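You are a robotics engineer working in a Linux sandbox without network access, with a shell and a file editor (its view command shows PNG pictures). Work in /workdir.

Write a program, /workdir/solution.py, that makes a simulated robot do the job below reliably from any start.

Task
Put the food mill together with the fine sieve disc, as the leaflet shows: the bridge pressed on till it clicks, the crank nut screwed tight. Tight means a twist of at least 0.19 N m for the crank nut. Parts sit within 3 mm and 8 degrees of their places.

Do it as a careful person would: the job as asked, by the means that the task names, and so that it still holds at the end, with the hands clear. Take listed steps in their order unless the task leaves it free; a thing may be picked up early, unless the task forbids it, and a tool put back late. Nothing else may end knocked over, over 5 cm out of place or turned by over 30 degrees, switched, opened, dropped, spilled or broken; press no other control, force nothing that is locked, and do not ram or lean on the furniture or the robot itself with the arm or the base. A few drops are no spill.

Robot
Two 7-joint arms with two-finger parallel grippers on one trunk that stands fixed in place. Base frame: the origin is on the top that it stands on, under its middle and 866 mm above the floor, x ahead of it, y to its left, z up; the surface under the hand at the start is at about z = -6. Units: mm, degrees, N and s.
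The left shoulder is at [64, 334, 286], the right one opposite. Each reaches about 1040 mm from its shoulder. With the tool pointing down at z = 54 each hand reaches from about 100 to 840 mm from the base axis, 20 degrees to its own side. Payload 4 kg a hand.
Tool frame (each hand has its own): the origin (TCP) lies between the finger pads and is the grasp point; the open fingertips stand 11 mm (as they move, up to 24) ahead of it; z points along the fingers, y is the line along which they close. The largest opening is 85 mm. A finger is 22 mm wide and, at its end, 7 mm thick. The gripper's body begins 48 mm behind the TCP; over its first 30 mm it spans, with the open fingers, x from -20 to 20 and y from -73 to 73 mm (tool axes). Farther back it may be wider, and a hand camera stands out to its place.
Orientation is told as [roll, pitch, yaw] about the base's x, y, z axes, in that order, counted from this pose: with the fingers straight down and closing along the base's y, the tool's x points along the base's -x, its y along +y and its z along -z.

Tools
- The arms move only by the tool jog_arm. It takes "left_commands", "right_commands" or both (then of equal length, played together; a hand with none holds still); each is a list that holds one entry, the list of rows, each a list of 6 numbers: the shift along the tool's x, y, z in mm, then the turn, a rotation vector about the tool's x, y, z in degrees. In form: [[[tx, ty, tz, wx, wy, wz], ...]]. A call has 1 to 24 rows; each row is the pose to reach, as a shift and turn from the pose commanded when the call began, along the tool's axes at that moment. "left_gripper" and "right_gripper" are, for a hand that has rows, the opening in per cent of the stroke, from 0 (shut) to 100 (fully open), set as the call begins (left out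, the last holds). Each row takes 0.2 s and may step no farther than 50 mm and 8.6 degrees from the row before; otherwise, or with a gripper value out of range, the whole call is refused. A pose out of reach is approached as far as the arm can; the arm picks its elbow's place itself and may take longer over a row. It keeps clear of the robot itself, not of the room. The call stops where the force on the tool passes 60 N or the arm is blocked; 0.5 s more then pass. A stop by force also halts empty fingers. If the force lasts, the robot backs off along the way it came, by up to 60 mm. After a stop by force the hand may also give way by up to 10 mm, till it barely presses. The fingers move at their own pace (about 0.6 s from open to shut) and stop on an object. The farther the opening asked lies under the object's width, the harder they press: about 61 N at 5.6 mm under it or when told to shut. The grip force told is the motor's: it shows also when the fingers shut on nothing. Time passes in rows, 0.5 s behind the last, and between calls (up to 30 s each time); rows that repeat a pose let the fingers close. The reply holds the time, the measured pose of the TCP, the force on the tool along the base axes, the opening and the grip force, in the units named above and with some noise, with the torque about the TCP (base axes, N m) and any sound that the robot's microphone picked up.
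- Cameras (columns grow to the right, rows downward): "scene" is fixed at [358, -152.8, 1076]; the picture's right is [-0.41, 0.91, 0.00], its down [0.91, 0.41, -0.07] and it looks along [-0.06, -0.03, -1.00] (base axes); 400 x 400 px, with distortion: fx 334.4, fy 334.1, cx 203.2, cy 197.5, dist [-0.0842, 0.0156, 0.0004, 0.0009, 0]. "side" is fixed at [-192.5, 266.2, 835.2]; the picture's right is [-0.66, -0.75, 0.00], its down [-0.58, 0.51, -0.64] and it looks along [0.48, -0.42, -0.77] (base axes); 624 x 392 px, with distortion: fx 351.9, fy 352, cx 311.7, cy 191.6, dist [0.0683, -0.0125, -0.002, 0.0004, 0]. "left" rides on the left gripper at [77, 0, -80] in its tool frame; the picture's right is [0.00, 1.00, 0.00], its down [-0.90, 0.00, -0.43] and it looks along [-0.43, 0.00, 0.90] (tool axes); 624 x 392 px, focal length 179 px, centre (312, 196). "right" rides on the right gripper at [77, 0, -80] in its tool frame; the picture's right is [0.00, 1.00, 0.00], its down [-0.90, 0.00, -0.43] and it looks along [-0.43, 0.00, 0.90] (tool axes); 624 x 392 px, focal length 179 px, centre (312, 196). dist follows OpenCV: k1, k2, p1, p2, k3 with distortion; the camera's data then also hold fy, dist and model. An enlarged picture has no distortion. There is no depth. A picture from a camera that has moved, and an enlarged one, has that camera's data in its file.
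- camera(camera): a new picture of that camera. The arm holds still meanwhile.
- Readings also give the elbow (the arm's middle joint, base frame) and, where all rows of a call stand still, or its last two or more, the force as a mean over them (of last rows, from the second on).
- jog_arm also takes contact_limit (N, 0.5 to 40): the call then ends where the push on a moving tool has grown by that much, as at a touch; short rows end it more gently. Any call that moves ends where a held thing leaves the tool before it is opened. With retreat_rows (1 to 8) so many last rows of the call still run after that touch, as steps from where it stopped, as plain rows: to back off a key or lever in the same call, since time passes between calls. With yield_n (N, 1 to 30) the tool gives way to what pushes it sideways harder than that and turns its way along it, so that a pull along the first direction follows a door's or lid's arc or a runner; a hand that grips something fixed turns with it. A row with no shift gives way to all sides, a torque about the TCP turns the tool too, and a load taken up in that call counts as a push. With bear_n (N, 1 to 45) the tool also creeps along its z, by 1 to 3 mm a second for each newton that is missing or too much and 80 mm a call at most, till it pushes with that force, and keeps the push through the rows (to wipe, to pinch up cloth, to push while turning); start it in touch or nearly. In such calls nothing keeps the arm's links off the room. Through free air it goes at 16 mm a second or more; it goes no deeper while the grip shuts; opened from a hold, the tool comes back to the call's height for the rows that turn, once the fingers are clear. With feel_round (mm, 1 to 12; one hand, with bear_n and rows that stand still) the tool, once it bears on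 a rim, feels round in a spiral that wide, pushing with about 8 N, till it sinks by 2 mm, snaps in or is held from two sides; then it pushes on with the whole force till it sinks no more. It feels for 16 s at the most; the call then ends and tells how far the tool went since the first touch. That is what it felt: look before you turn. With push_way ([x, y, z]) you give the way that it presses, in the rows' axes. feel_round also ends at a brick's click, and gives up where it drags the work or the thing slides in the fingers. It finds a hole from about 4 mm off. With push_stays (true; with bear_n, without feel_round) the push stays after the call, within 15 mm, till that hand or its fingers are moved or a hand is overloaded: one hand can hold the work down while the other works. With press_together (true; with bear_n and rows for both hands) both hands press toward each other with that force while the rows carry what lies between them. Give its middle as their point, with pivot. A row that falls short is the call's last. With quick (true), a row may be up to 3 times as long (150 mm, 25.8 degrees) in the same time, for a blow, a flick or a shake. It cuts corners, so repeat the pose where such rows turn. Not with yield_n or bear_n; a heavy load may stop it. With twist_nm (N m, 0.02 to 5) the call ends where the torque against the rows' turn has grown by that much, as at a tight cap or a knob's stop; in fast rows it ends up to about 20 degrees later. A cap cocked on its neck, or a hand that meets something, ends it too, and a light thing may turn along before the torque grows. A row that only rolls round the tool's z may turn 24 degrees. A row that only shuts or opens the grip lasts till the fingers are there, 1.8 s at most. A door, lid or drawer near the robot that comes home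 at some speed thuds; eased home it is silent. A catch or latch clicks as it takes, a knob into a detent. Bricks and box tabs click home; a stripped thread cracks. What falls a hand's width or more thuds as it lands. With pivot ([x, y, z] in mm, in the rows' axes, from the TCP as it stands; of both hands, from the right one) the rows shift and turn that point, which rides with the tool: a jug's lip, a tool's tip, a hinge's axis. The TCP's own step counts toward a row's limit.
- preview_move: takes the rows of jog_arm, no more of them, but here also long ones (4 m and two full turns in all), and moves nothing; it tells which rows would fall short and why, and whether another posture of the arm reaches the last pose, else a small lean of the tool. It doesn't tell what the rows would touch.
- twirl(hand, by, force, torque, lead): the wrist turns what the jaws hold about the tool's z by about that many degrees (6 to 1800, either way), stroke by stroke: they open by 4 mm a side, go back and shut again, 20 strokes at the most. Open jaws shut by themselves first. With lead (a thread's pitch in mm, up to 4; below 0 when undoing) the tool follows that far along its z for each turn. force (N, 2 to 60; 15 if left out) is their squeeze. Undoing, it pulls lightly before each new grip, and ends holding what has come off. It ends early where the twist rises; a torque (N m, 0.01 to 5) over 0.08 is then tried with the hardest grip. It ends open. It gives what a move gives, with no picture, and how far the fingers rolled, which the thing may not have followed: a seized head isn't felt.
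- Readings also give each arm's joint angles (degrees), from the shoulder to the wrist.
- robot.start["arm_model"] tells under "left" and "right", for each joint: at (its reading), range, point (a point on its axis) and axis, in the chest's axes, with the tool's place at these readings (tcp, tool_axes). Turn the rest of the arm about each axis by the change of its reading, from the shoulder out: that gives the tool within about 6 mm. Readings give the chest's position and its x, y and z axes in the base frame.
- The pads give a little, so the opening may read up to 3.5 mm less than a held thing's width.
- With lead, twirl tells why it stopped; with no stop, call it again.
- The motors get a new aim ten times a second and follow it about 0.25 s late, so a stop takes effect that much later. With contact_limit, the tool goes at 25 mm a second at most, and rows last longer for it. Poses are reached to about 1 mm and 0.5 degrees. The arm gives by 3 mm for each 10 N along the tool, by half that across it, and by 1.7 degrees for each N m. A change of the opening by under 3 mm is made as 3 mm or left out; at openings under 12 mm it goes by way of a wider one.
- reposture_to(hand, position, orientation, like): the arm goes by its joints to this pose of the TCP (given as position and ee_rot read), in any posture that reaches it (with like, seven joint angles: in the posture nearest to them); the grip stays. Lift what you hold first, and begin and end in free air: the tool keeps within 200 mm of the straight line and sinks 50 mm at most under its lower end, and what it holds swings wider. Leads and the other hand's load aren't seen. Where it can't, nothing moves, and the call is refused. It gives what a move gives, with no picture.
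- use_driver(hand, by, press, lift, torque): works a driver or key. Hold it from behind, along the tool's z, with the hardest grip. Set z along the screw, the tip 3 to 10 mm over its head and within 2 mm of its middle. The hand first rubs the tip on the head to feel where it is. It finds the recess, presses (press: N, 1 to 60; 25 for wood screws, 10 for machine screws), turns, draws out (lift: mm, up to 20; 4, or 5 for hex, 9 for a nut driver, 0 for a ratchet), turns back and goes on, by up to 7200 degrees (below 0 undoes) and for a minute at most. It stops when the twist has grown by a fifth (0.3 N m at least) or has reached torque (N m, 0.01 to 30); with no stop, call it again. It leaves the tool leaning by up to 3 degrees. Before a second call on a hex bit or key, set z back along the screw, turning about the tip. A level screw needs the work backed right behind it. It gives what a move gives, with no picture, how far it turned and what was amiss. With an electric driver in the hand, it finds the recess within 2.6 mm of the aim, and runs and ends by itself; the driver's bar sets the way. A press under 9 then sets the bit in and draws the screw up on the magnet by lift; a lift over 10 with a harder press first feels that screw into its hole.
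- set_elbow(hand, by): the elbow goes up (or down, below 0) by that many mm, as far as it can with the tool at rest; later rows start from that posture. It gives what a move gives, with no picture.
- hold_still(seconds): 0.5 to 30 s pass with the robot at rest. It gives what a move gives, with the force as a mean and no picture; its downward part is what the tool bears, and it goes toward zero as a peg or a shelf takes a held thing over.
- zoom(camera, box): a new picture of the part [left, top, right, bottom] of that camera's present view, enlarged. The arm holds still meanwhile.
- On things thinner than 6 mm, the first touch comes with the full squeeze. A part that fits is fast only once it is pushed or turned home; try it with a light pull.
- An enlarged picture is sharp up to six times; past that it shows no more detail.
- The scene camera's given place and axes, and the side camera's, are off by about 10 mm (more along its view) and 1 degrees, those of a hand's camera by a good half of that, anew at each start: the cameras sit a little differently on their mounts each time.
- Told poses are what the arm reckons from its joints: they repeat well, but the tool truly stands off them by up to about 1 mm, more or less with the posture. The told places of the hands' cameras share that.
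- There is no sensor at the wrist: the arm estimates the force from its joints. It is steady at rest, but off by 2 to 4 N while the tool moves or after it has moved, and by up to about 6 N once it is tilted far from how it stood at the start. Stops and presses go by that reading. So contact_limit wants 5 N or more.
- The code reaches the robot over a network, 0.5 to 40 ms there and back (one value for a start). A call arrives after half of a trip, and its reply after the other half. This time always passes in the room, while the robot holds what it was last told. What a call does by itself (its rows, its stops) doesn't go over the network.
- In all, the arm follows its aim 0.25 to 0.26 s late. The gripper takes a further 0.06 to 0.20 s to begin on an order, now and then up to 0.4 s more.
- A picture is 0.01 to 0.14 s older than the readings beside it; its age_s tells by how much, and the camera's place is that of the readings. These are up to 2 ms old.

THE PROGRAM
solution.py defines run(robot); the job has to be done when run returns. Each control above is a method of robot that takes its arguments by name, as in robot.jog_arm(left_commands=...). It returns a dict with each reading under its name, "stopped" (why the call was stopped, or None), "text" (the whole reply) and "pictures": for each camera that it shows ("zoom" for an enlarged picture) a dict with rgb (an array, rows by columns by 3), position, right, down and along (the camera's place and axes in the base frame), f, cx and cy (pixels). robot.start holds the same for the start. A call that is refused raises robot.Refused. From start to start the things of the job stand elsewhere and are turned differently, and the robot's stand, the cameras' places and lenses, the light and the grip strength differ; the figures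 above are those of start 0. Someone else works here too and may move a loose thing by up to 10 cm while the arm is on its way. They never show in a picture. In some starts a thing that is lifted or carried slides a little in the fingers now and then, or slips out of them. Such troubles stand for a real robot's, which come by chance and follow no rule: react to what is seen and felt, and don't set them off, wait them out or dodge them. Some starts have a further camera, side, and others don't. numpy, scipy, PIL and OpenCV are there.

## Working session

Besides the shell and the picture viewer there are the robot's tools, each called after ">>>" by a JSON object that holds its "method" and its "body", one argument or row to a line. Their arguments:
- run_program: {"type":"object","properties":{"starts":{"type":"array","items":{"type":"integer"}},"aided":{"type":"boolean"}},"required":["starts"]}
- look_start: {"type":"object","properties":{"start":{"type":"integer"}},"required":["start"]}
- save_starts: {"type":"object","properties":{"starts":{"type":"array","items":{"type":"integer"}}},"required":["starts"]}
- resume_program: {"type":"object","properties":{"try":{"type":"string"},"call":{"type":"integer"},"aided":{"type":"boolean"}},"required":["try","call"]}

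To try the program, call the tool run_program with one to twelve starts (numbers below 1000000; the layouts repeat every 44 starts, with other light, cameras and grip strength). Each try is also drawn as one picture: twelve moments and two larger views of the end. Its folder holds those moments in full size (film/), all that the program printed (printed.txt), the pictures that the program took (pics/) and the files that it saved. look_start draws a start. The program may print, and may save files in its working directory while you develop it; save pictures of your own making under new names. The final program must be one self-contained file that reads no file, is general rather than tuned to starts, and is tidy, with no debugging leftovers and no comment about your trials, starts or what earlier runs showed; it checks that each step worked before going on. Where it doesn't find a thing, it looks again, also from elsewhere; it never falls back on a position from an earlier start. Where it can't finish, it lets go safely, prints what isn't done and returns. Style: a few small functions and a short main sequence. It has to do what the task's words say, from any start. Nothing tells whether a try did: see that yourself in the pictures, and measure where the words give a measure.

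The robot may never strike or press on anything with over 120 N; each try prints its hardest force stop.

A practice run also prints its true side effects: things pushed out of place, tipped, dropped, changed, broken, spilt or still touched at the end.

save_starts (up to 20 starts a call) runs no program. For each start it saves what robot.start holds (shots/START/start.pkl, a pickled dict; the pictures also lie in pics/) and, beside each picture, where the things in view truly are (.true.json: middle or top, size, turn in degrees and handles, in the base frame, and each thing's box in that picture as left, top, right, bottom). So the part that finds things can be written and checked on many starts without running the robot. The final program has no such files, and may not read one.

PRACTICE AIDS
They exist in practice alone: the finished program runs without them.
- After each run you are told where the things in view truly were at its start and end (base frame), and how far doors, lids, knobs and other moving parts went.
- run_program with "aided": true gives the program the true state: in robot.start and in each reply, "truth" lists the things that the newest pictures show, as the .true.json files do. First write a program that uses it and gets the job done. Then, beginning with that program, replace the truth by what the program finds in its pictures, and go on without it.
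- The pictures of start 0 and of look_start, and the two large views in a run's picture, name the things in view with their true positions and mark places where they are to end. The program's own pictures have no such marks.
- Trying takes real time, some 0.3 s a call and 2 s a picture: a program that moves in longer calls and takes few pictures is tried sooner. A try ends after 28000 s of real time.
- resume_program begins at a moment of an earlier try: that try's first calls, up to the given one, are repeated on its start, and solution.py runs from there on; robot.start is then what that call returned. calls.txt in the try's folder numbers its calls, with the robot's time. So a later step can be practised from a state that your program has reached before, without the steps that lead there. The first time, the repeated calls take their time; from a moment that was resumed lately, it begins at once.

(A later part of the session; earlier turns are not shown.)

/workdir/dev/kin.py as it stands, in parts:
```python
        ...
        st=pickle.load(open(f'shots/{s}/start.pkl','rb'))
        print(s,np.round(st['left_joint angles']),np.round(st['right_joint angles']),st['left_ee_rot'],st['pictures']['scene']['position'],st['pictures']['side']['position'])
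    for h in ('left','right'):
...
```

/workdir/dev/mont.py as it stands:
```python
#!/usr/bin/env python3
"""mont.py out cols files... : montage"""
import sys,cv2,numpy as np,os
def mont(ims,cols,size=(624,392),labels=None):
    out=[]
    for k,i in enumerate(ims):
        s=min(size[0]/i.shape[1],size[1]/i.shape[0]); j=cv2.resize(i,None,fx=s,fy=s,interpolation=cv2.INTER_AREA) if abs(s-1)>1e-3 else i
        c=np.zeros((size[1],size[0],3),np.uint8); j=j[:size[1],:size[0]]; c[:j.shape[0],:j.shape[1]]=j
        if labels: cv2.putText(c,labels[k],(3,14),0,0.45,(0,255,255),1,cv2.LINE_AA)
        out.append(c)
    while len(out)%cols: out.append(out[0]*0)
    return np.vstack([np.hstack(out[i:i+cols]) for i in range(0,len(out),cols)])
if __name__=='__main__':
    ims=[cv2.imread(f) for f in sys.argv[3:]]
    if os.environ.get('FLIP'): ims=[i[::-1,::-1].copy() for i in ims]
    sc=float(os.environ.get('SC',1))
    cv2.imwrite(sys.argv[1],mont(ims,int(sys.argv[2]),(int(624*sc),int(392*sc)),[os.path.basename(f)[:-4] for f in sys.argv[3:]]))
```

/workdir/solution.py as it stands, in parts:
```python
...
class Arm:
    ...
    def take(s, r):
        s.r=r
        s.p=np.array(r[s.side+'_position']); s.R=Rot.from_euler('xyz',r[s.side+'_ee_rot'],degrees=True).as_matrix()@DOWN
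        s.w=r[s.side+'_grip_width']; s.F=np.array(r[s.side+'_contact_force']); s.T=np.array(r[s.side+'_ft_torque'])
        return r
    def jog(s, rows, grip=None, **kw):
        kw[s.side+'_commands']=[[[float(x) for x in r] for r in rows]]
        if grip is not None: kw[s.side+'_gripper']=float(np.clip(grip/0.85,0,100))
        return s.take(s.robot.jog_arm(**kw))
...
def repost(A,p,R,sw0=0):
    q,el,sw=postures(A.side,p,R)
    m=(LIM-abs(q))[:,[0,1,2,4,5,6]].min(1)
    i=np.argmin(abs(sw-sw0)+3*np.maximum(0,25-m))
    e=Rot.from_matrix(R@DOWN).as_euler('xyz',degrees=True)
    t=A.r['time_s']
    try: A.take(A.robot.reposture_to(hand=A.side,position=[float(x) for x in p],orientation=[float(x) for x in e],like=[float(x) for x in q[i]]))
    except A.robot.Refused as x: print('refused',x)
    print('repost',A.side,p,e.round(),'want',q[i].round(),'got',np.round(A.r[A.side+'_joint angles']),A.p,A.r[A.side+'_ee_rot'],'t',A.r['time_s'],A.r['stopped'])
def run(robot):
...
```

View /workdir/tmp/a.png

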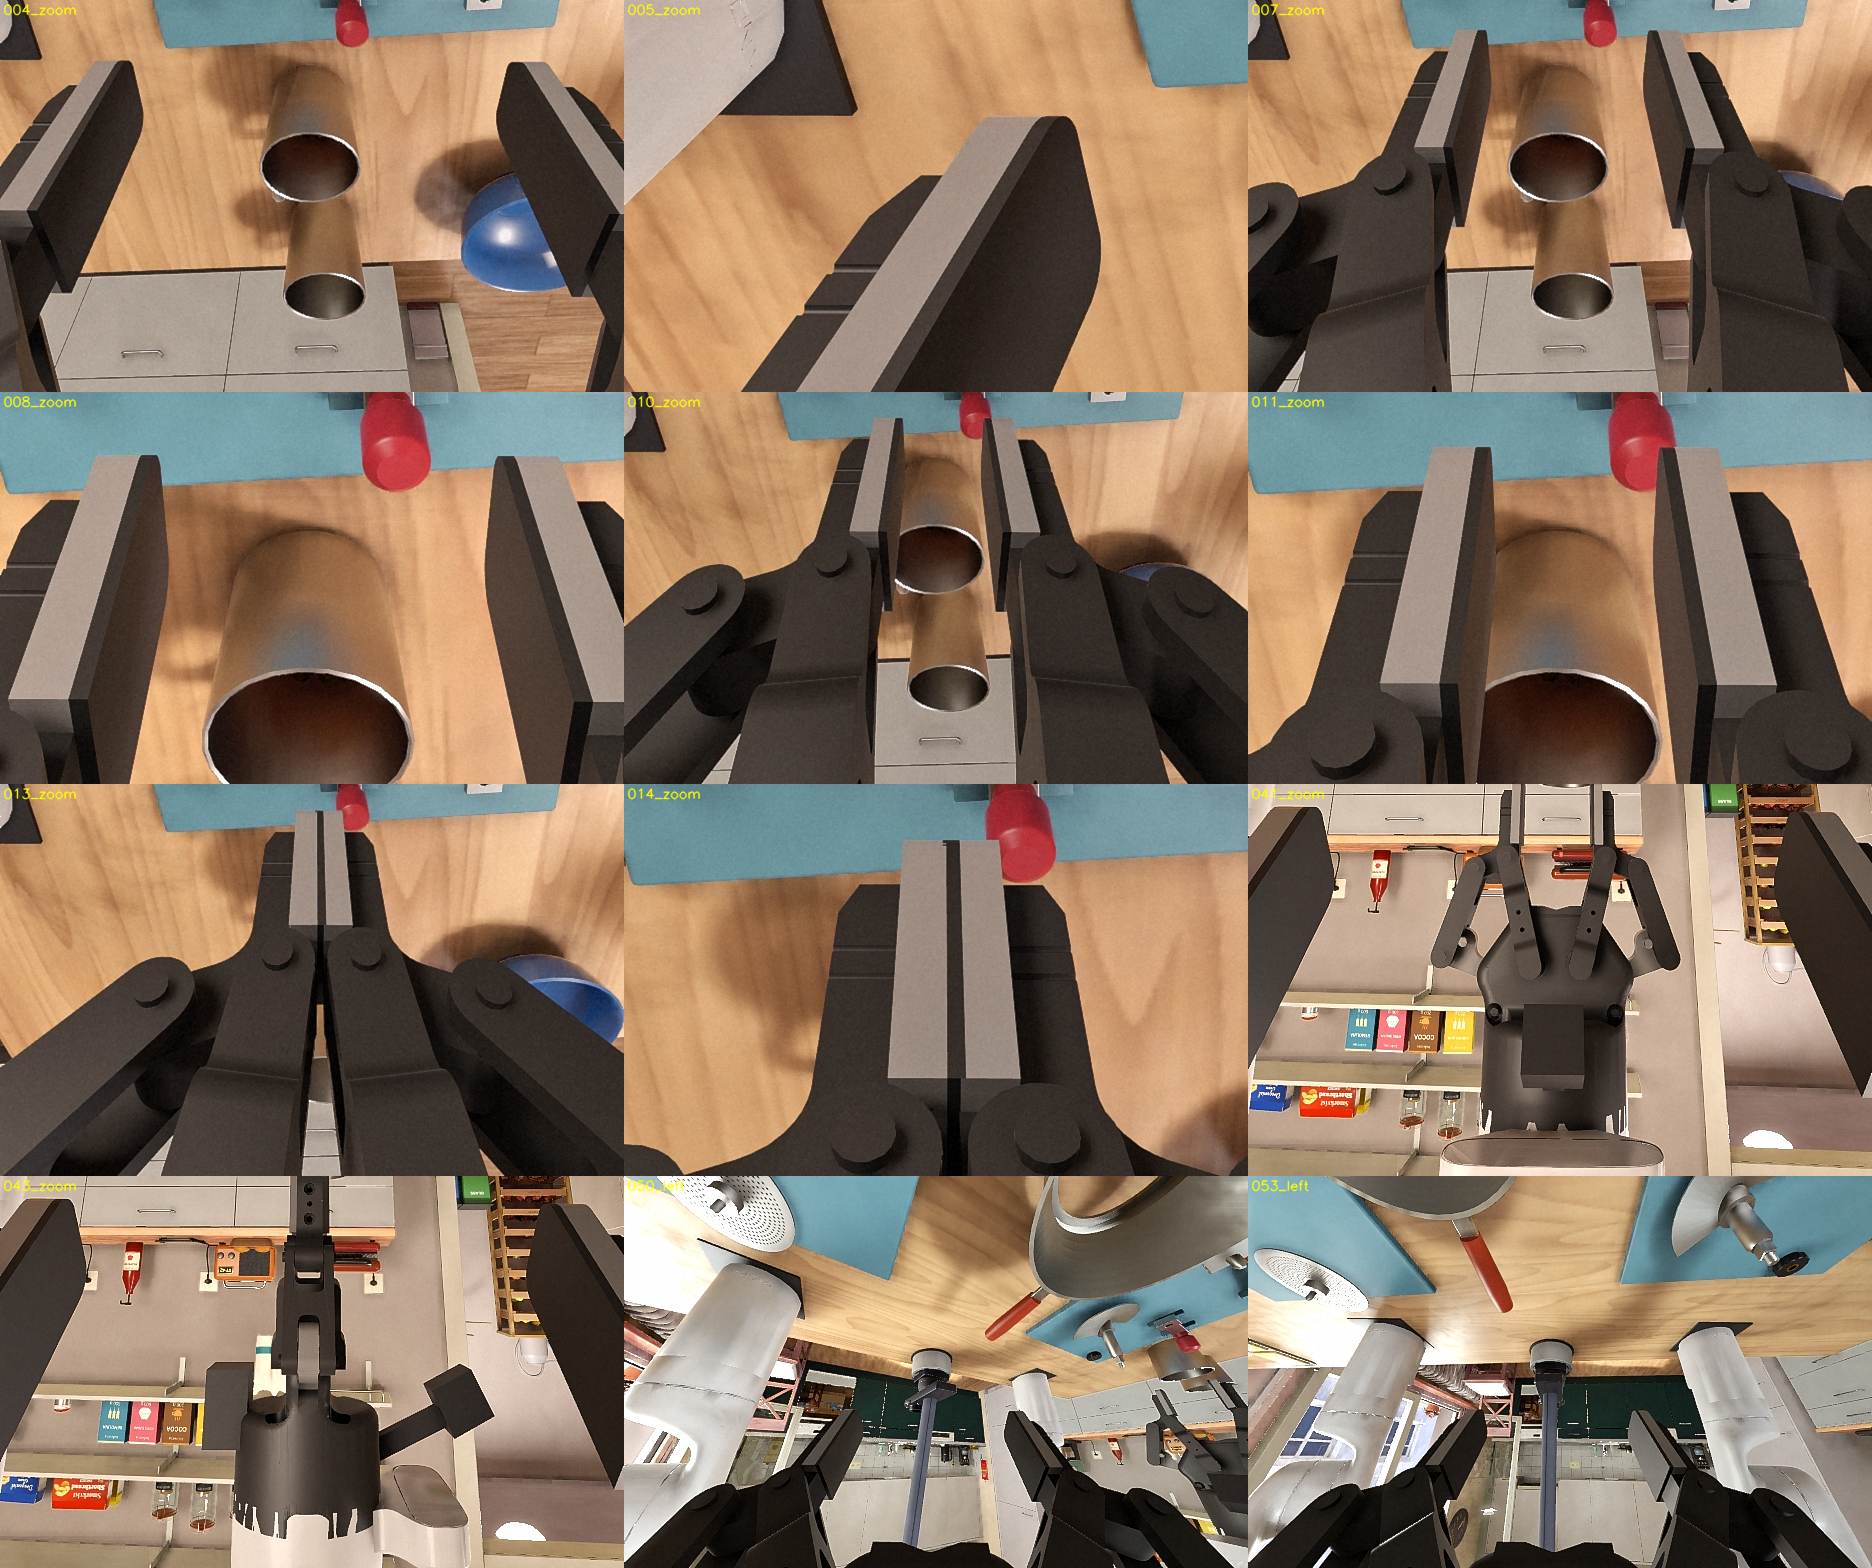

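```bash
cd /workdir; cat > dev/a_base.py <<'E'
import cv2
import numpy as np
from numpy.linalg import inv, norm
from scipy.ndimage import map_coordinates
from scipy.optimize import least_squares
from scipy.spatial import ConvexHull, cKDTree
from scipy.spatial.transform import Rotation

X, Y, Z = np.eye(3)


class Trouble(Exception):
    """A step did not come out as it should."""


# ---------------------------------------------------------------- poses (4 x 4, mm and degrees)

def pose(place=(0, 0, 0), axes=np.eye(3)):
    T = np.eye(4)
    T[:3, :3], T[:3, 3] = axes, place
    return T


def nudge(six):
    return pose(six[:3], Rotation.from_rotvec(six[3:6], degrees=True).as_matrix())


def as_six(T):
    return np.r_[T[:3, 3], Rotation.from_matrix(T[:3, :3]).as_rotvec(degrees=True)]


def turn(axis, degrees):
    return nudge(np.r_[0, 0, 0, axis * degrees])


def apply(T, points):
    return points @ np.swapaxes(T[..., :3, :3], -1, -2) + T[..., None, :3, 3]


def unit(v):
    return v / (norm(v, axis=-1, keepdims=True) + 1e-12)


def angle(a, b):
    return np.degrees(np.arccos(np.clip((unit(a) * unit(b)).sum(-1), -1, 1)))


def heading(T):
    return np.degrees(np.arctan2(T[1, 0], T[0, 0]))


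def swing(a, b):
    """The shortest turn that takes direction a to direction b."""
    return turn(unit(np.cross(a, b) + 1e-9 * X), angle(a, b))


DOWN = turn(Y, 180)
E
cat > dev/explore_lib.py <<'E'

JOINT_LIMITS = np.array([175, 126, 175, 145, 175, 117, 175])
def zyz(R):
    return np.degrees([np.arctan2(R[..., 1, 2], R[..., 0, 2]), np.arccos(np.clip(R[..., 2, 2], -1, 1)),
                       np.arctan2(R[..., 2, 1], -R[..., 2, 0])])
class Arm:
    def __init__(self, robot, side):
        self.robot, self.side = robot, side
        left = side == 'left'
        self.shoulder = np.array([60, 330 if left else -330, 286.])
        self.signs = np.array([-1, 1, 1, 1, 1, 1, 1] if left else [1, 1, -1, 1, -1, 1, -1])
        self.mount = pose((77, 0, -80)) @ turn(Y, -25.5) @ turn(Z, 90)
        self.note(robot.start)
    def note(self, reply):
        self.reply = reply
        axes = Rotation.from_euler('xyz', reply[self.side + '_ee_rot'], degrees=True).as_matrix()
        self.tool = pose(reply[self.side + '_position'], axes) @ DOWN
        self.gap = reply[self.side + '_grip_width']
        self.force = np.array(reply[self.side + '_contact_force'])
        self.joints = np.array(reply[self.side + '_joint angles'])
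        return reply
    def jog(self, rows, gap=None, **how):
        how[self.side + '_commands'] = [np.array(rows, float).tolist()]
        if gap is not None:
            how[self.side + '_gripper'] = float(np.clip(gap / 0.85, 0, 100))
        return self.note(self.robot.jog_arm(**how))
    def move(self, T, gap=None, step=30, rest=1, **how):
        six = as_six(inv(self.tool) @ T)
        n = int(max(norm(six[:3]) / step, norm(six[3:]) / 8)) + 1
        return self.jog([six * min(i / n, 1) for i in range(1, n + 1 + rest)], gap, **how)
    def posture(self, tools):
        upper, fore = 420.8, 314.4
        wrist = (tools[:, :3, 3] - 309.5 * tools[:, :3, 2] - self.shoulder)[:, None]
        reach = norm(wrist, axis=-1, keepdims=True)
        along = np.clip((upper ** 2 - fore ** 2 + reach ** 2) / (2 * reach), 0, upper - 1)
        aside = unit(np.cross(Z, wrist))
        swivel = np.radians(np.arange(-45, 46, 5))[:, None]
        elbow = along * unit(wrist) + np.sqrt(upper ** 2 - along ** 2) * (
            np.cos(swivel) * np.cross(unit(wrist), aside) + np.sin(swivel) * aside)
        hinge = unit(np.cross(elbow, wrist))
        U, F = (np.stack([np.cross(hinge, z), hinge, z], -1) for z in (unit(elbow), unit(wrist - elbow)))
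        hand = np.swapaxes(F, -1, -2) @ (tools @ turn(Z, 180))[:, None, :3, :3]
        q = np.stack([*zyz(U), angle(elbow, wrist - elbow), *zyz(hand)], -1) * self.signs
        spare = JOINT_LIMITS - abs(q)
        cost = (swivel[:, 0] / 0.6) ** 2 + (np.maximum(0, 1 - spare / [40, 20, 40, 7, 40, 20, 40]) ** 2).sum(-1) * 6
        cost += 4 * np.maximum(0, 1 - q[..., 5] / 20) ** 2
        cost[(spare < [10, 5, 10, 2.5, 10, 4, 12]).any(-1) | (q[..., 3] < 25)] = np.inf
        best = cost.argmin(1)
        return q[np.arange(len(q)), best], cost.min(1)
    def travel(self, T):
        q, cost = self.posture(T[None])
        angles = Rotation.from_matrix((T @ DOWN)[:3, :3]).as_euler('xyz', degrees=True)
        return self.note(self.robot.reposture_to(hand=self.side, position=T[:3, 3].tolist(), orientation=angles.tolist(), like=q[0].tolist()))
    def zoom(self, point, radius):
        x, y, z = apply(inv(self.tool @ self.mount), np.array([point]))[0]
        h = np.clip(179.4 * radius * norm([x,y,z]) / z ** 2, 33, 196); w = h * 624 / 392
        u, v = np.clip(312 + 179.4 * x / z, w, 624 - w), np.clip(196 + 179.4 * y / z, h, 392 - h)
        return self.robot.zoom(camera=self.side, box=[round(k) for k in (u - w, v - h, u + w, v + h)])
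    def stand(self, eye, point):
        tools = np.array([pose(eye) @ turn(Z, a) @ turn(Y, lean) @ turn(Z, yaw - a) @ DOWN @ pose(-self.mount[:3, 3])
                 for lean in (0, 15, 30, 45) for a in range(0, 360, 45 if lean else 360) for yaw in range(0, 360, 20)])
        x, y, z = apply(inv(tools @ self.mount), np.array([point]))[:, 0].T
        tools = tools[(abs(x) < 0.6 * z) & (y > -0.6 * z) & (y < -0.05 * z) & (tools[:,2,3]>150)]
        q, cost = self.posture(tools)
        cost += abs(q - self.joints).max(1) / 90 + angle(tools[:, :3, 2], -Z) / 20
        assert np.isfinite(cost.min())
        self.travel(tools[cost.argmin()])
        self.robot.hold_still(seconds=0.5)
    def show(s,tag=''):
        r=s.reply
        extra=[l for l in r['text'].split('\n') if not l.startswith(('left_','right_','chest','time_s')) and 'joints allow' not in l]
        print(tag,s.side[0],'t',r['time_s'],r[s.side+'_position'],r[s.side+'_ee_rot'],'w',s.gap,r[s.side+'_gripper_force'],'F',s.force,'T',r[s.side+'_ft_torque'],extra)
def truth(r):
    return {t['name']:t for t in r.get('truth',[])}
import pickle
DATA=[]
def keep(tag,arm,r):
    p=dict(list(r['pictures'].values())[0]); p['rgb']=cv2.imencode('.png',p['rgb'])[1]
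    DATA.append(dict(tag=tag,side=arm.side,pic=p,gap=arm.gap,tool=arm.tool,truth=truth(r)))
def dump(robot):
    st={k:v for k,v in robot.start.items() if k!='pictures'}
    st['pictures']={c:{k:v for k,v in p.items() if k!='rgb'} for c,p in robot.start['pictures'].items()}
    pickle.dump(dict(start=st,data=DATA),open('data.pkl','wb'))
E
cat dev/a_base.py dev/explore_lib.py > solution.py; cat >> solution.py <<'E'
def ring(A,name,c,rad,dist,views,wide=False):
    for az,ob in views:
        eye=c+dist*(turn(Z,az)@turn(Y,ob))[:3,2]
        try: A.stand(eye,c)
        except (AssertionError,ValueError,A.robot.Refused) as e: print('no',name,az,ob,repr(e)); continue
        keep(name,A,A.zoom(c,rad))
        if wide: keep('wide',A,A.robot.zoom(camera=A.side,box=[112,0,512,251]))
        yield az
def run(robot):
    L,R=Arm(robot,'left'),Arm(robot,'right')
    T=truth(robot.start); c=lambda n:np.array(T[n]['centre'])
    L.travel(pose((340,400,330))@turn(Z,120)@DOWN)
    R.travel(pose((340,-250,330))@turn(Z,-120)@DOWN)
    for A in (L,R):
        for w in (85,50,10):
            A.jog([[0]*6]*3,w); keep('finger',A,robot.zoom(camera=A.side,box=[172,205,452,381] if w>60 else [212,215,412,341]))
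        A.jog([[0]*6]*3,85)
    V=[(0,3),(180,30),(90,40),(270,40),(0,35),(135,55)]
    for _ in ring(R,'paddle',c('mill paddle'),58,230,V,True): keep('paddletop',R,R.zoom(c('mill paddle')+30*Z,30))
    list(ring(R,'crank',c('mill crank'),40,230,V[:5]))
    list(ring(R,'bridge',c('mill bridge'),95,250,[(0,3),(180,35),(120,35),(240,35)],True))
    list(ring(R,'nut',c('crank nut'),20,230,V[:5]))
    P=pose(c('food mill pan'))@turn(Z,T['food mill pan']['yaw'])@pose((0,46,40))
    for _ in ring(R,'pan',P[:3,3]-20*Z,110,220,[(0,3),(180,35),(270,45)],True):
        for s in (-1,1): keep('ear',R,R.zoom((P@pose((88*s,0,0)))[:3,3],20))
    R.travel(pose((340,-300,330))@turn(Z,-120)@DOWN)
    list(ring(L,'pan',P[:3,3]-30*Z,130,240,[(0,3),(180,35),(90,50),(135,60)],True))
    for _ in ring(L,'disc',c('fine sieve disc'),58,230,[(0,10),(270,40),(0,40),(315,50)],True): pass
    dump(robot)
E
```

```text
(no output)
```

>>> {"method": "run_program", "body": {
  "starts": [34,13,7,39],
  "aided": true
}}

```text
start 34: the program ran to its end; ended at 185 s after 136 calls; force stops 0; side effects: none; picture: runs/007_start34/film.png
truly, at the start (base frame, mm): food mill pan middle [354.0, 51.0, 51.0], turned -84.0 degrees; fine sieve disc middle [198.0, 328.0, 24.0], turned -121.0 degrees; mill paddle middle [311.0, -166.0, 59.0], turned -66.0 degrees; mill crank middle [361.0, -285.0, 39.0], turned -86.0 degrees; mill bridge middle [449.0, -218.0, 24.0], turned -86.0 degrees; crank nut middle [240.0, -297.0, 16.0], turned -176.0 degrees; nutcracker lever middle [674.0, 227.0, 220.0], turned to -0.0 degrees (shut 0.0, open 62.0); food mill leaflet middle [614.0, -81.0, 130.0], turned -86.0 degrees; food mill right board middle [361.0, -224.0, 18.0], turned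 -86.0 degrees; hazelnut cup middle [329.0, -434.0, 35.0], turned -116.0 degrees; nut mill crank middle [744.0, -178.0, 94.0], turned to 0.0 degrees (shut 0.0, open 360.0); muesli bowl middle [536.0, -545.0, 23.0], turned 94.0 degrees; food mill left board middle [321.0, 318.0, 3.0], turned -86.0 degrees
truly, at the end (base frame, mm): food mill pan middle [354.0, 51.0, 51.0], turned -84.0 degrees; fine sieve disc middle [198.0, 328.0, 24.0], turned -121.0 degrees; mill paddle middle [311.0, -166.0, 59.0], turned -66.0 degrees; mill crank middle [361.0, -285.0, 39.0], turned -86.0 degrees; mill bridge middle [449.0, -218.0, 24.0], turned -86.0 degrees; crank nut middle [240.0, -297.0, 16.0], turned -176.0 degrees; food mill left board middle [321.0, 318.0, 3.0], turned -86.0 degrees; coarse sieve disc middle [380.0, 379.0, 24.0], turned -86.0 degrees; juice glass middle [247.0, 506.0, 43.0], turned 94.0 degrees; hazelnut cup middle [329.0, -434.0, 35.0], turned -116.0 degrees; food mill right board middle [361.0, -224.0, 18.0], turned -86.0 degrees; oat cup middle [341.0, -594.0, 35.0], turned -116.0 degrees; food mill leaflet middle [614.0, -81.0, 130.0], turned -86.0 degrees; muesli bowl middle [536.0, -545.0, 23.0], turned 94.0 degrees; nutcracker middle [640.0, 225.0, 37.0], turned -86.0 degrees
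truly, parts that move: nutcracker lever turns from 0 (shut) to 62 (open) degrees: -0 at the start, -0 to -0 on the way, -0 at the end; nut mill crank turns from 0 (shut) to 360 (open) degrees: 0 at the start, 0 to 0 on the way, 0 at the end; citrus press lever turns from 0 (shut) to 65 (open) degrees: -0 at the start, -0 to -0 on the way, -0 at the end
no nut 180 30 AssertionError()
no pan 135 60 AssertionError()

start 13: the program ran to its end; ended at 181 s after 139 calls; force stops 0; side effects: none; picture: runs/007_start13/film.png
truly, at the start (base frame, mm): food mill pan middle [335.0, 158.0, 54.0], turned -92.0 degrees; fine sieve disc middle [239.0, 363.0, 26.0], turned 28.0 degrees; mill paddle middle [278.0, 21.0, 48.0], turned -60.0 degrees; mill crank middle [320.0, -172.0, 41.0], turned -90.0 degrees; mill bridge middle [409.0, -114.0, 25.0], turned -90.0 degrees; crank nut middle [243.0, -130.0, 18.0], turned 162.0 degrees; nutcracker lever middle [663.0, 314.0, 202.0], turned to -0.0 degrees (shut 0.0, open 62.0); food mill right board middle [325.0, -114.0, 19.0], turned -90.0 degrees; food mill leaflet middle [592.0, -7.0, 131.0], turned -88.0 degrees; hazelnut cup middle [277.0, -321.0, 36.0], turned -120.0 degrees
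truly, at the end (base frame, mm): food mill pan middle [335.0, 158.0, 54.0], turned -92.0 degrees; fine sieve disc middle [239.0, 363.0, 26.0], turned 28.0 degrees; mill paddle middle [278.0, 21.0, 48.0], turned -60.0 degrees; mill crank middle [320.0, -172.0, 41.0], turned -90.0 degrees; mill bridge middle [409.0, -114.0, 25.0], turned -90.0 degrees; crank nut middle [243.0, -130.0, 18.0], turned 162.0 degrees; food mill left board middle [333.0, 434.0, 4.0], turned -89.0 degrees; coarse sieve disc middle [393.0, 487.0, 26.0], turned -89.0 degrees; hazelnut cup middle [277.0, -321.0, 36.0], turned -120.0 degrees; juice glass middle [262.0, 622.0, 38.0], turned 90.0 degrees; oat cup middle [278.0, -481.0, 36.0], turned -120.0 degrees; nutcracker lever middle [663.0, 314.0, 202.0], turned to -0.0 degrees (shut 0.0, open 62.0); muesli bowl middle [476.0, -447.0, 24.0], turned 90.0 degrees; nutcracker middle [632.0, 314.0, 35.0], turned -90.0 degrees; food mill right board middle [325.0, -114.0, 19.0], turned -90.0 degrees; citrus press middle [630.0, 564.0, 96.0], turned -90.0 degrees
truly, parts that move: nutcracker lever turns from 0 (shut) to 62 (open) degrees: -0 at the start, -0 to -0 on the way, -0 at the end; citrus press lever turns from 0 (shut) to 65 (open) degrees: -0 at the start, -0 to -0 on the way, -0 at the end
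no pan 135 60 AssertionError()

start 7: the program ran to its end; ended at 174 s after 139 calls; force stops 0; side effects: none; picture: runs/007_start7/film.png
truly, at the start (base frame, mm): food mill pan middle [374.0, 115.0, 51.0], turned -88.0 degrees; fine sieve disc middle [231.0, 338.0, 25.0], turned -49.0 degrees; mill paddle middle [348.0, -119.0, 51.0], turned 167.0 degrees; mill crank middle [347.0, -214.0, 39.0], turned -92.0 degrees; mill bridge middle [435.0, -152.0, 24.0], turned -92.0 degrees; crank nut middle [207.0, -93.0, 10.0], turned -101.0 degrees; food mill leaflet middle [619.0, -49.0, 130.0], turned -94.0 degrees; food mill right board middle [353.0, -150.0, 19.0], turned -92.0 degrees; hazelnut cup middle [299.0, -355.0, 35.0], turned -122.0 degrees; nutcracker lever middle [713.0, 266.0, 224.0], turned to -0.0 degrees (shut 0.0, open 62.0)
truly, at the end (base frame, mm): food mill pan middle [374.0, 115.0, 51.0], turned -88.0 degrees; fine sieve disc middle [231.0, 338.0, 25.0], turned -49.0 degrees; mill paddle middle [348.0, -119.0, 51.0], turned 167.0 degrees; mill crank middle [347.0, -214.0, 39.0], turned -92.0 degrees; mill bridge middle [435.0, -152.0, 24.0], turned -92.0 degrees; crank nut middle [207.0, -93.0, 10.0], turned -101.0 degrees; food mill left board middle [355.0, 398.0, 4.0], turned -96.0 degrees; coarse sieve disc middle [423.0, 445.0, 25.0], turned -96.0 degrees; hazelnut cup middle [299.0, -355.0, 35.0], turned -122.0 degrees; juice glass middle [317.0, 589.0, 43.0], turned 88.0 degrees; food mill right board middle [353.0, -150.0, 19.0], turned -92.0 degrees; oat cup middle [294.0, -515.0, 35.0], turned -122.0 degrees; muesli bowl middle [493.0, -487.0, 26.0], turned 88.0 degrees; food mill leaflet middle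 [619.0, -49.0, 130.0], turned -94.0 degrees
truly, parts that move: nutcracker lever turns from 0 (shut) to 62 (open) degrees: -0 at the start, -0 to -0 on the way, -0 at the end; oat flaker crank turns from 0 (shut) to 360 (open) degrees: 0 at the start, 0 to 0 on the way, 0 at the end
no pan 135 60 AssertionError()

start 39: the program ran to its end; ended at 191 s after 136 calls; force stops 0; side effects: none; picture: runs/007_start39/film.png
truly, at the start (base frame, mm): food mill pan middle [299.0, 91.0, 51.0], turned 93.0 degrees; fine sieve disc middle [222.0, 306.0, 25.0], turned 133.0 degrees; mill paddle middle [241.0, -122.0, 59.0], turned -76.0 degrees; mill crank middle [269.0, -247.0, 39.0], turned -96.0 degrees; mill bridge middle [368.0, -198.0, 24.0], turned -96.0 degrees; crank nut middle [118.0, -192.0, 9.0], turned 120.0 degrees; nutcracker lever middle [668.0, 199.0, 215.0], turned to -0.0 degrees (shut 0.0, open 62.0); food mill leaflet middle [549.0, -74.0, 130.0], turned -96.0 degrees; food mill right board middle [281.0, -188.0, 18.0], turned -96.0 degrees; citrus press lever middle [700.0, 447.0, 335.0], turned to -0.0 degrees (shut 0.0, open 65.0); nutcracker middle [636.0, 203.0, 36.0], turned -96.0 degrees; food mill left board middle [339.0, 353.0, 3.0], turned -96.0 degrees; hazelnut cup middle [211.0, -389.0, 35.0], turned -126.0 degrees; coarse sieve disc middle [403.0, 399.0, 25.0], turned -96.0 degrees
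truly, at the end (base frame, mm): food mill pan middle [299.0, 91.0, 51.0], turned 93.0 degrees; fine sieve disc middle [222.0, 306.0, 25.0], turned 133.0 degrees; mill paddle middle [241.0, -122.0, 59.0], turned -76.0 degrees; mill crank middle [269.0, -247.0, 39.0], turned -96.0 degrees; mill bridge middle [368.0, -198.0, 24.0], turned -96.0 degrees; crank nut middle [118.0, -192.0, 9.0], turned 120.0 degrees; food mill left board middle [339.0, 353.0, 3.0], turned -96.0 degrees; coarse sieve disc middle [403.0, 399.0, 25.0], turned -96.0 degrees; hazelnut cup middle [211.0, -389.0, 35.0], turned -126.0 degrees; juice glass middle [300.0, 551.0, 40.0], turned 84.0 degrees; food mill right board middle [281.0, -188.0, 18.0], turned -96.0 degrees; muesli bowl middle [394.0, -536.0, 27.0], turned 84.0 degrees; food mill leaflet middle [549.0, -74.0, 130.0], turned -96.0 degrees; oat cup middle [194.0, -548.0, 35.0], turned -126.0 degrees; nutcracker middle [636.0, 203.0, 36.0], turned -96.0 degrees; nutcracker lever middle [668.0, 199.0, 215.0], turned to -0.0 degrees (shut 0.0, open 62.0)
truly, parts that move: nutcracker lever turns from 0 (shut) to 62 (open) degrees: -0 at the start, -0 to -0 on the way, -0 at the end; citrus press lever turns from 0 (shut) to 65 (open) degrees: -0 at the start, -0 to -0 on the way, -0 at the end
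no nut 270 40 AssertionError()
no pan 135 60 AssertionError()
```

```bash
cd /workdir; ls -la runs/007_start34 | head; mkdir -p data; for s in 34 13 7 39; do cp runs/007_start$s/data.pkl data/geo$s.pkl; done; df -h . | tail -1
cat > dev/util.py <<'E'
import pickle,cv2,numpy as np,sys
sys.path.insert(0,'/workdir/dev')
from a_base import *
from mont import mont
np.set_printoptions(precision=2,suppress=True,linewidth=170)
NOM=pose((77, 0, -80)) @ turn(Y, -25.5) @ turn(Z, 90)
def load(f):
    D=pickle.load(open(f,'rb'))
    for d in D['data']: d['pic']['rgb']=cv2.imdecode(d['pic']['rgb'],1)
    return D
def campose(p): return pose(p['position'],Rotation.from_matrix(np.array([p['right'],p['down'],p['along']]).T).as_matrix())
E
cat > dev/cal1.py <<'E'
from util import *
def ba(ds,told,free_f=False):
    sift=cv2.SIFT_create(contrastThreshold=0.015)
    F=[]
    for d in ds:
        p=d['pic'];k,de=sift.detectAndCompute(cv2.cvtColor(p['rgb'],cv2.COLOR_RGB2GRAY),None)
        uv=np.array([x.pt for x in k])-0.25+0.5
        F.append((np.c_[(uv-[p['cx'],p['cy']])/p['f'],np.ones(len(uv))],de,campose(p)@inv(told)))
    M=[]
    for i in range(len(F)):
        for j in range(i):
            m=[a for a,b in cv2.BFMatcher().knnMatch(F[i][1],F[j][1],k=2) if a.distance<0.7*b.distance]
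            if len(m)>8 and norm(F[i][2][:3,3]-F[j][2][:3,3])>20: M.append((F[i][2],F[j][2],F[i][0][[a.queryIdx for a in m]],F[j][0][[a.trainIdx for a in m]]))
    def res(x):
        m=NOM@nudge(x);out=[];k=np.array([1+x[6]/100,1+x[6]/100,1])
        for A,B,a,b in M:
            A=A@m;B=B@m;ra=unit(a*k)@A[:3,:3].T;rb=unit(b*k)@B[:3,:3].T;t=unit(A[:3,3]-B[:3,3])
            n=np.cross(t,ra);n2=np.cross(t,rb)
            out.append((n*rb).sum(1)/np.sqrt((n*n).sum(1)+(n2*n2).sum(1))*1000)
        return np.r_[np.concatenate(out),x[6]*(0 if free_f else 1e5)]
    x=np.zeros(7)
    for fs in (10,3,1.5): x=least_squares(res,x,loss='cauchy',f_scale=fs).x
    r=res(x);return x,(abs(r)<5).sum(),np.median(abs(r[abs(r)<5]))
if __name__=='__main__':
  for s in (34,13,7,39):
    D=load(f'data/geo{s}.pkl')
    for side in ('left','right'):
        ds=[d for d in D['data'] if d['side']==side]
        t=np.array([as_six(inv(NOM)@inv(d['tool'])@campose(d['pic'])) for d in ds])
        told=NOM@nudge(t.mean(0))
        print(s,side,'told',t.mean(0),'sd',t.std(0))
        w=[d for d in ds if d['tag']=='wide']
        print('     ba',*ba(w,told));print('     baf',*ba(w,told,True))
        if side=='right': print('     half',*ba(w[::2],told));print('     half',*ba(w[1::2],told))
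E
python3 dev/cal1.py
```

```text
total 25988
drwxr-xr-x 4 agent agent     4096 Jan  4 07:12 .
drwxr-xr-x 9 agent agent     4096 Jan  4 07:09 ..
-rw-r--r-- 1 agent agent     2587 Jan  1  1970 calls.txt
-rw-r--r-- 1 agent agent 25190703 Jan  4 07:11 data.pkl
drwxr-xr-x 2 agent agent     4096 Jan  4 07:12 film
-rw-r--r-- 1 agent agent  1380984 Jan  1  1970 film.png
drwxr-xr-x 2 agent agent     4096 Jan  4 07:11 pics
-rw-r--r-- 1 agent agent       62 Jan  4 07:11 printed.txt
-rw-r--r-- 1 agent agent     8124 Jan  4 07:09 solution.py
/dev/vda        252G  1.9G   80G   3% /
34 left told [ 3.04 -0.5   1.58  0.03  0.02 -0.  ] sd [0.23 0.44 0.17 0.08 0.08 0.05]
     ba [-2.28 -8.46  9.58 -1.34  0.4  -1.17 -0.  ] 35 1.3003128027065074
     baf [ -7.26  13.52 -12.17   4.13   0.97   0.31 -15.22] 45 1.5706258038797982
34 right told [-0.66 -0.08  0.07  0.02 -0.02 -0.01] sd [0.29 0.23 0.2  0.05 0.07 0.05]
     ba [-1.42 -3.27 10.5  -0.56 -0.37 -0.09 -0.  ] 583 0.7666793601927772
     baf [-1.47 -3.19 10.31 -0.53 -0.37 -0.07 -0.19] 584 0.790552405689646
     half [-2.22 -2.15  9.73 -0.37 -0.26 -0.06 -0.  ] 185 0.8375325374676126
     half [-1.33 -1.57 10.51 -0.28 -0.41 -0.06  0.  ] 83 0.8219518334049944
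13 left told [ 2.96 -0.39  1.54  0.02  0.05 -0.06] sd [0.32 0.22 0.2  0.03 0.07 0.04]
     ba [-4.53 -3.65 -5.1   0.3   0.46 -0.04 -0.  ] 129 1.3025161359383763
     baf [ 0.6  -3.51  0.49  0.74 -0.66  0.06  2.77] 119 1.9775232228808568
13 right told [-0.61  0.01  0.09  0.03  0.02 -0.03] sd [0.26 0.34 0.52 0.08 0.07 0.05]
     ba [-1.88  1.26  0.62 -0.42  0.21  0.24 -0.  ] 892 0.8224864199604317
     baf [-1.9   1.34  0.   -0.41  0.22  0.25 -0.27] 896 0.8159507671573312
     half [-2.34  2.07  0.35 -0.28  0.28  0.3  -0.  ] 479 0.8040188723420383
     half [-1.88  1.12  0.47 -0.47  0.23  0.18 -0.  ] 109 0.7273169431041132
7 left told [ 2.97 -0.5   1.49 -0.01  0.02  0.03] sd [0.26 0.28 0.12 0.06 0.08 0.03]
     ba [ 2.48 -5.67 -1.7   0.19 -0.01 -0.62 -0.  ] 120 0.8253473550793637
     baf [-11.17  -7.14 -54.09  -0.21   2.48   0.15 -18.44] 97 1.4151579113778665
7 right told [-0.68 -0.13  0.04  0.04 -0.04  0.  ] sd [0.37 0.42 0.17 0.08 0.08 0.05]
     ba [ 1.6  -1.63  5.85 -0.23 -0.51  0.17  0.  ] 854 0.9264505898527238
     baf [ 1.55 -1.52  6.33 -0.2  -0.5   0.17  0.21] 852 0.885405331992875
     half [ 1.53 -1.32  6.89 -0.09 -0.49  0.2   0.  ] 482 0.904333874858516
     half [ 1.11 -1.98  5.45 -0.36 -0.46  0.23 -0.  ] 186 0.8701724154751808
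39 left told [ 2.92 -0.37  1.51  0.03  0.05 -0.02] sd [0.2  0.17 0.29 0.04 0.07 0.05]
     ba [ 8.59 -0.39  5.01 -0.15 -2.05 -1.31 -0.  ] 54 1.1557673082016269
     baf [ 432722.47 -113271.78 -224869.45      -0.63     -63.89     -25.28    -100.  ] 407 0.036963094053075726
39 right told [-0.54 -0.05  0.07  0.01  0.01 -0.02] sd [0.33 0.34 0.23 0.06 0.09 0.08]
     ba [-1.67  2.46 -1.35 -0.67  0.1  -0.42 -0.  ] 797 0.8211573565877692
     baf [-1.75  2.36 -1.88 -0.7   0.11 -0.41 -0.21] 794 0.8057999487493281
     half [-1.31  2.32 -0.55 -0.64  0.07 -0.43 -0.  ] 241 0.721282598565101
     half [-2.09  2.72 -1.92 -0.72  0.11 -0.38 -0.  ] 166 0.8620399043861489
```

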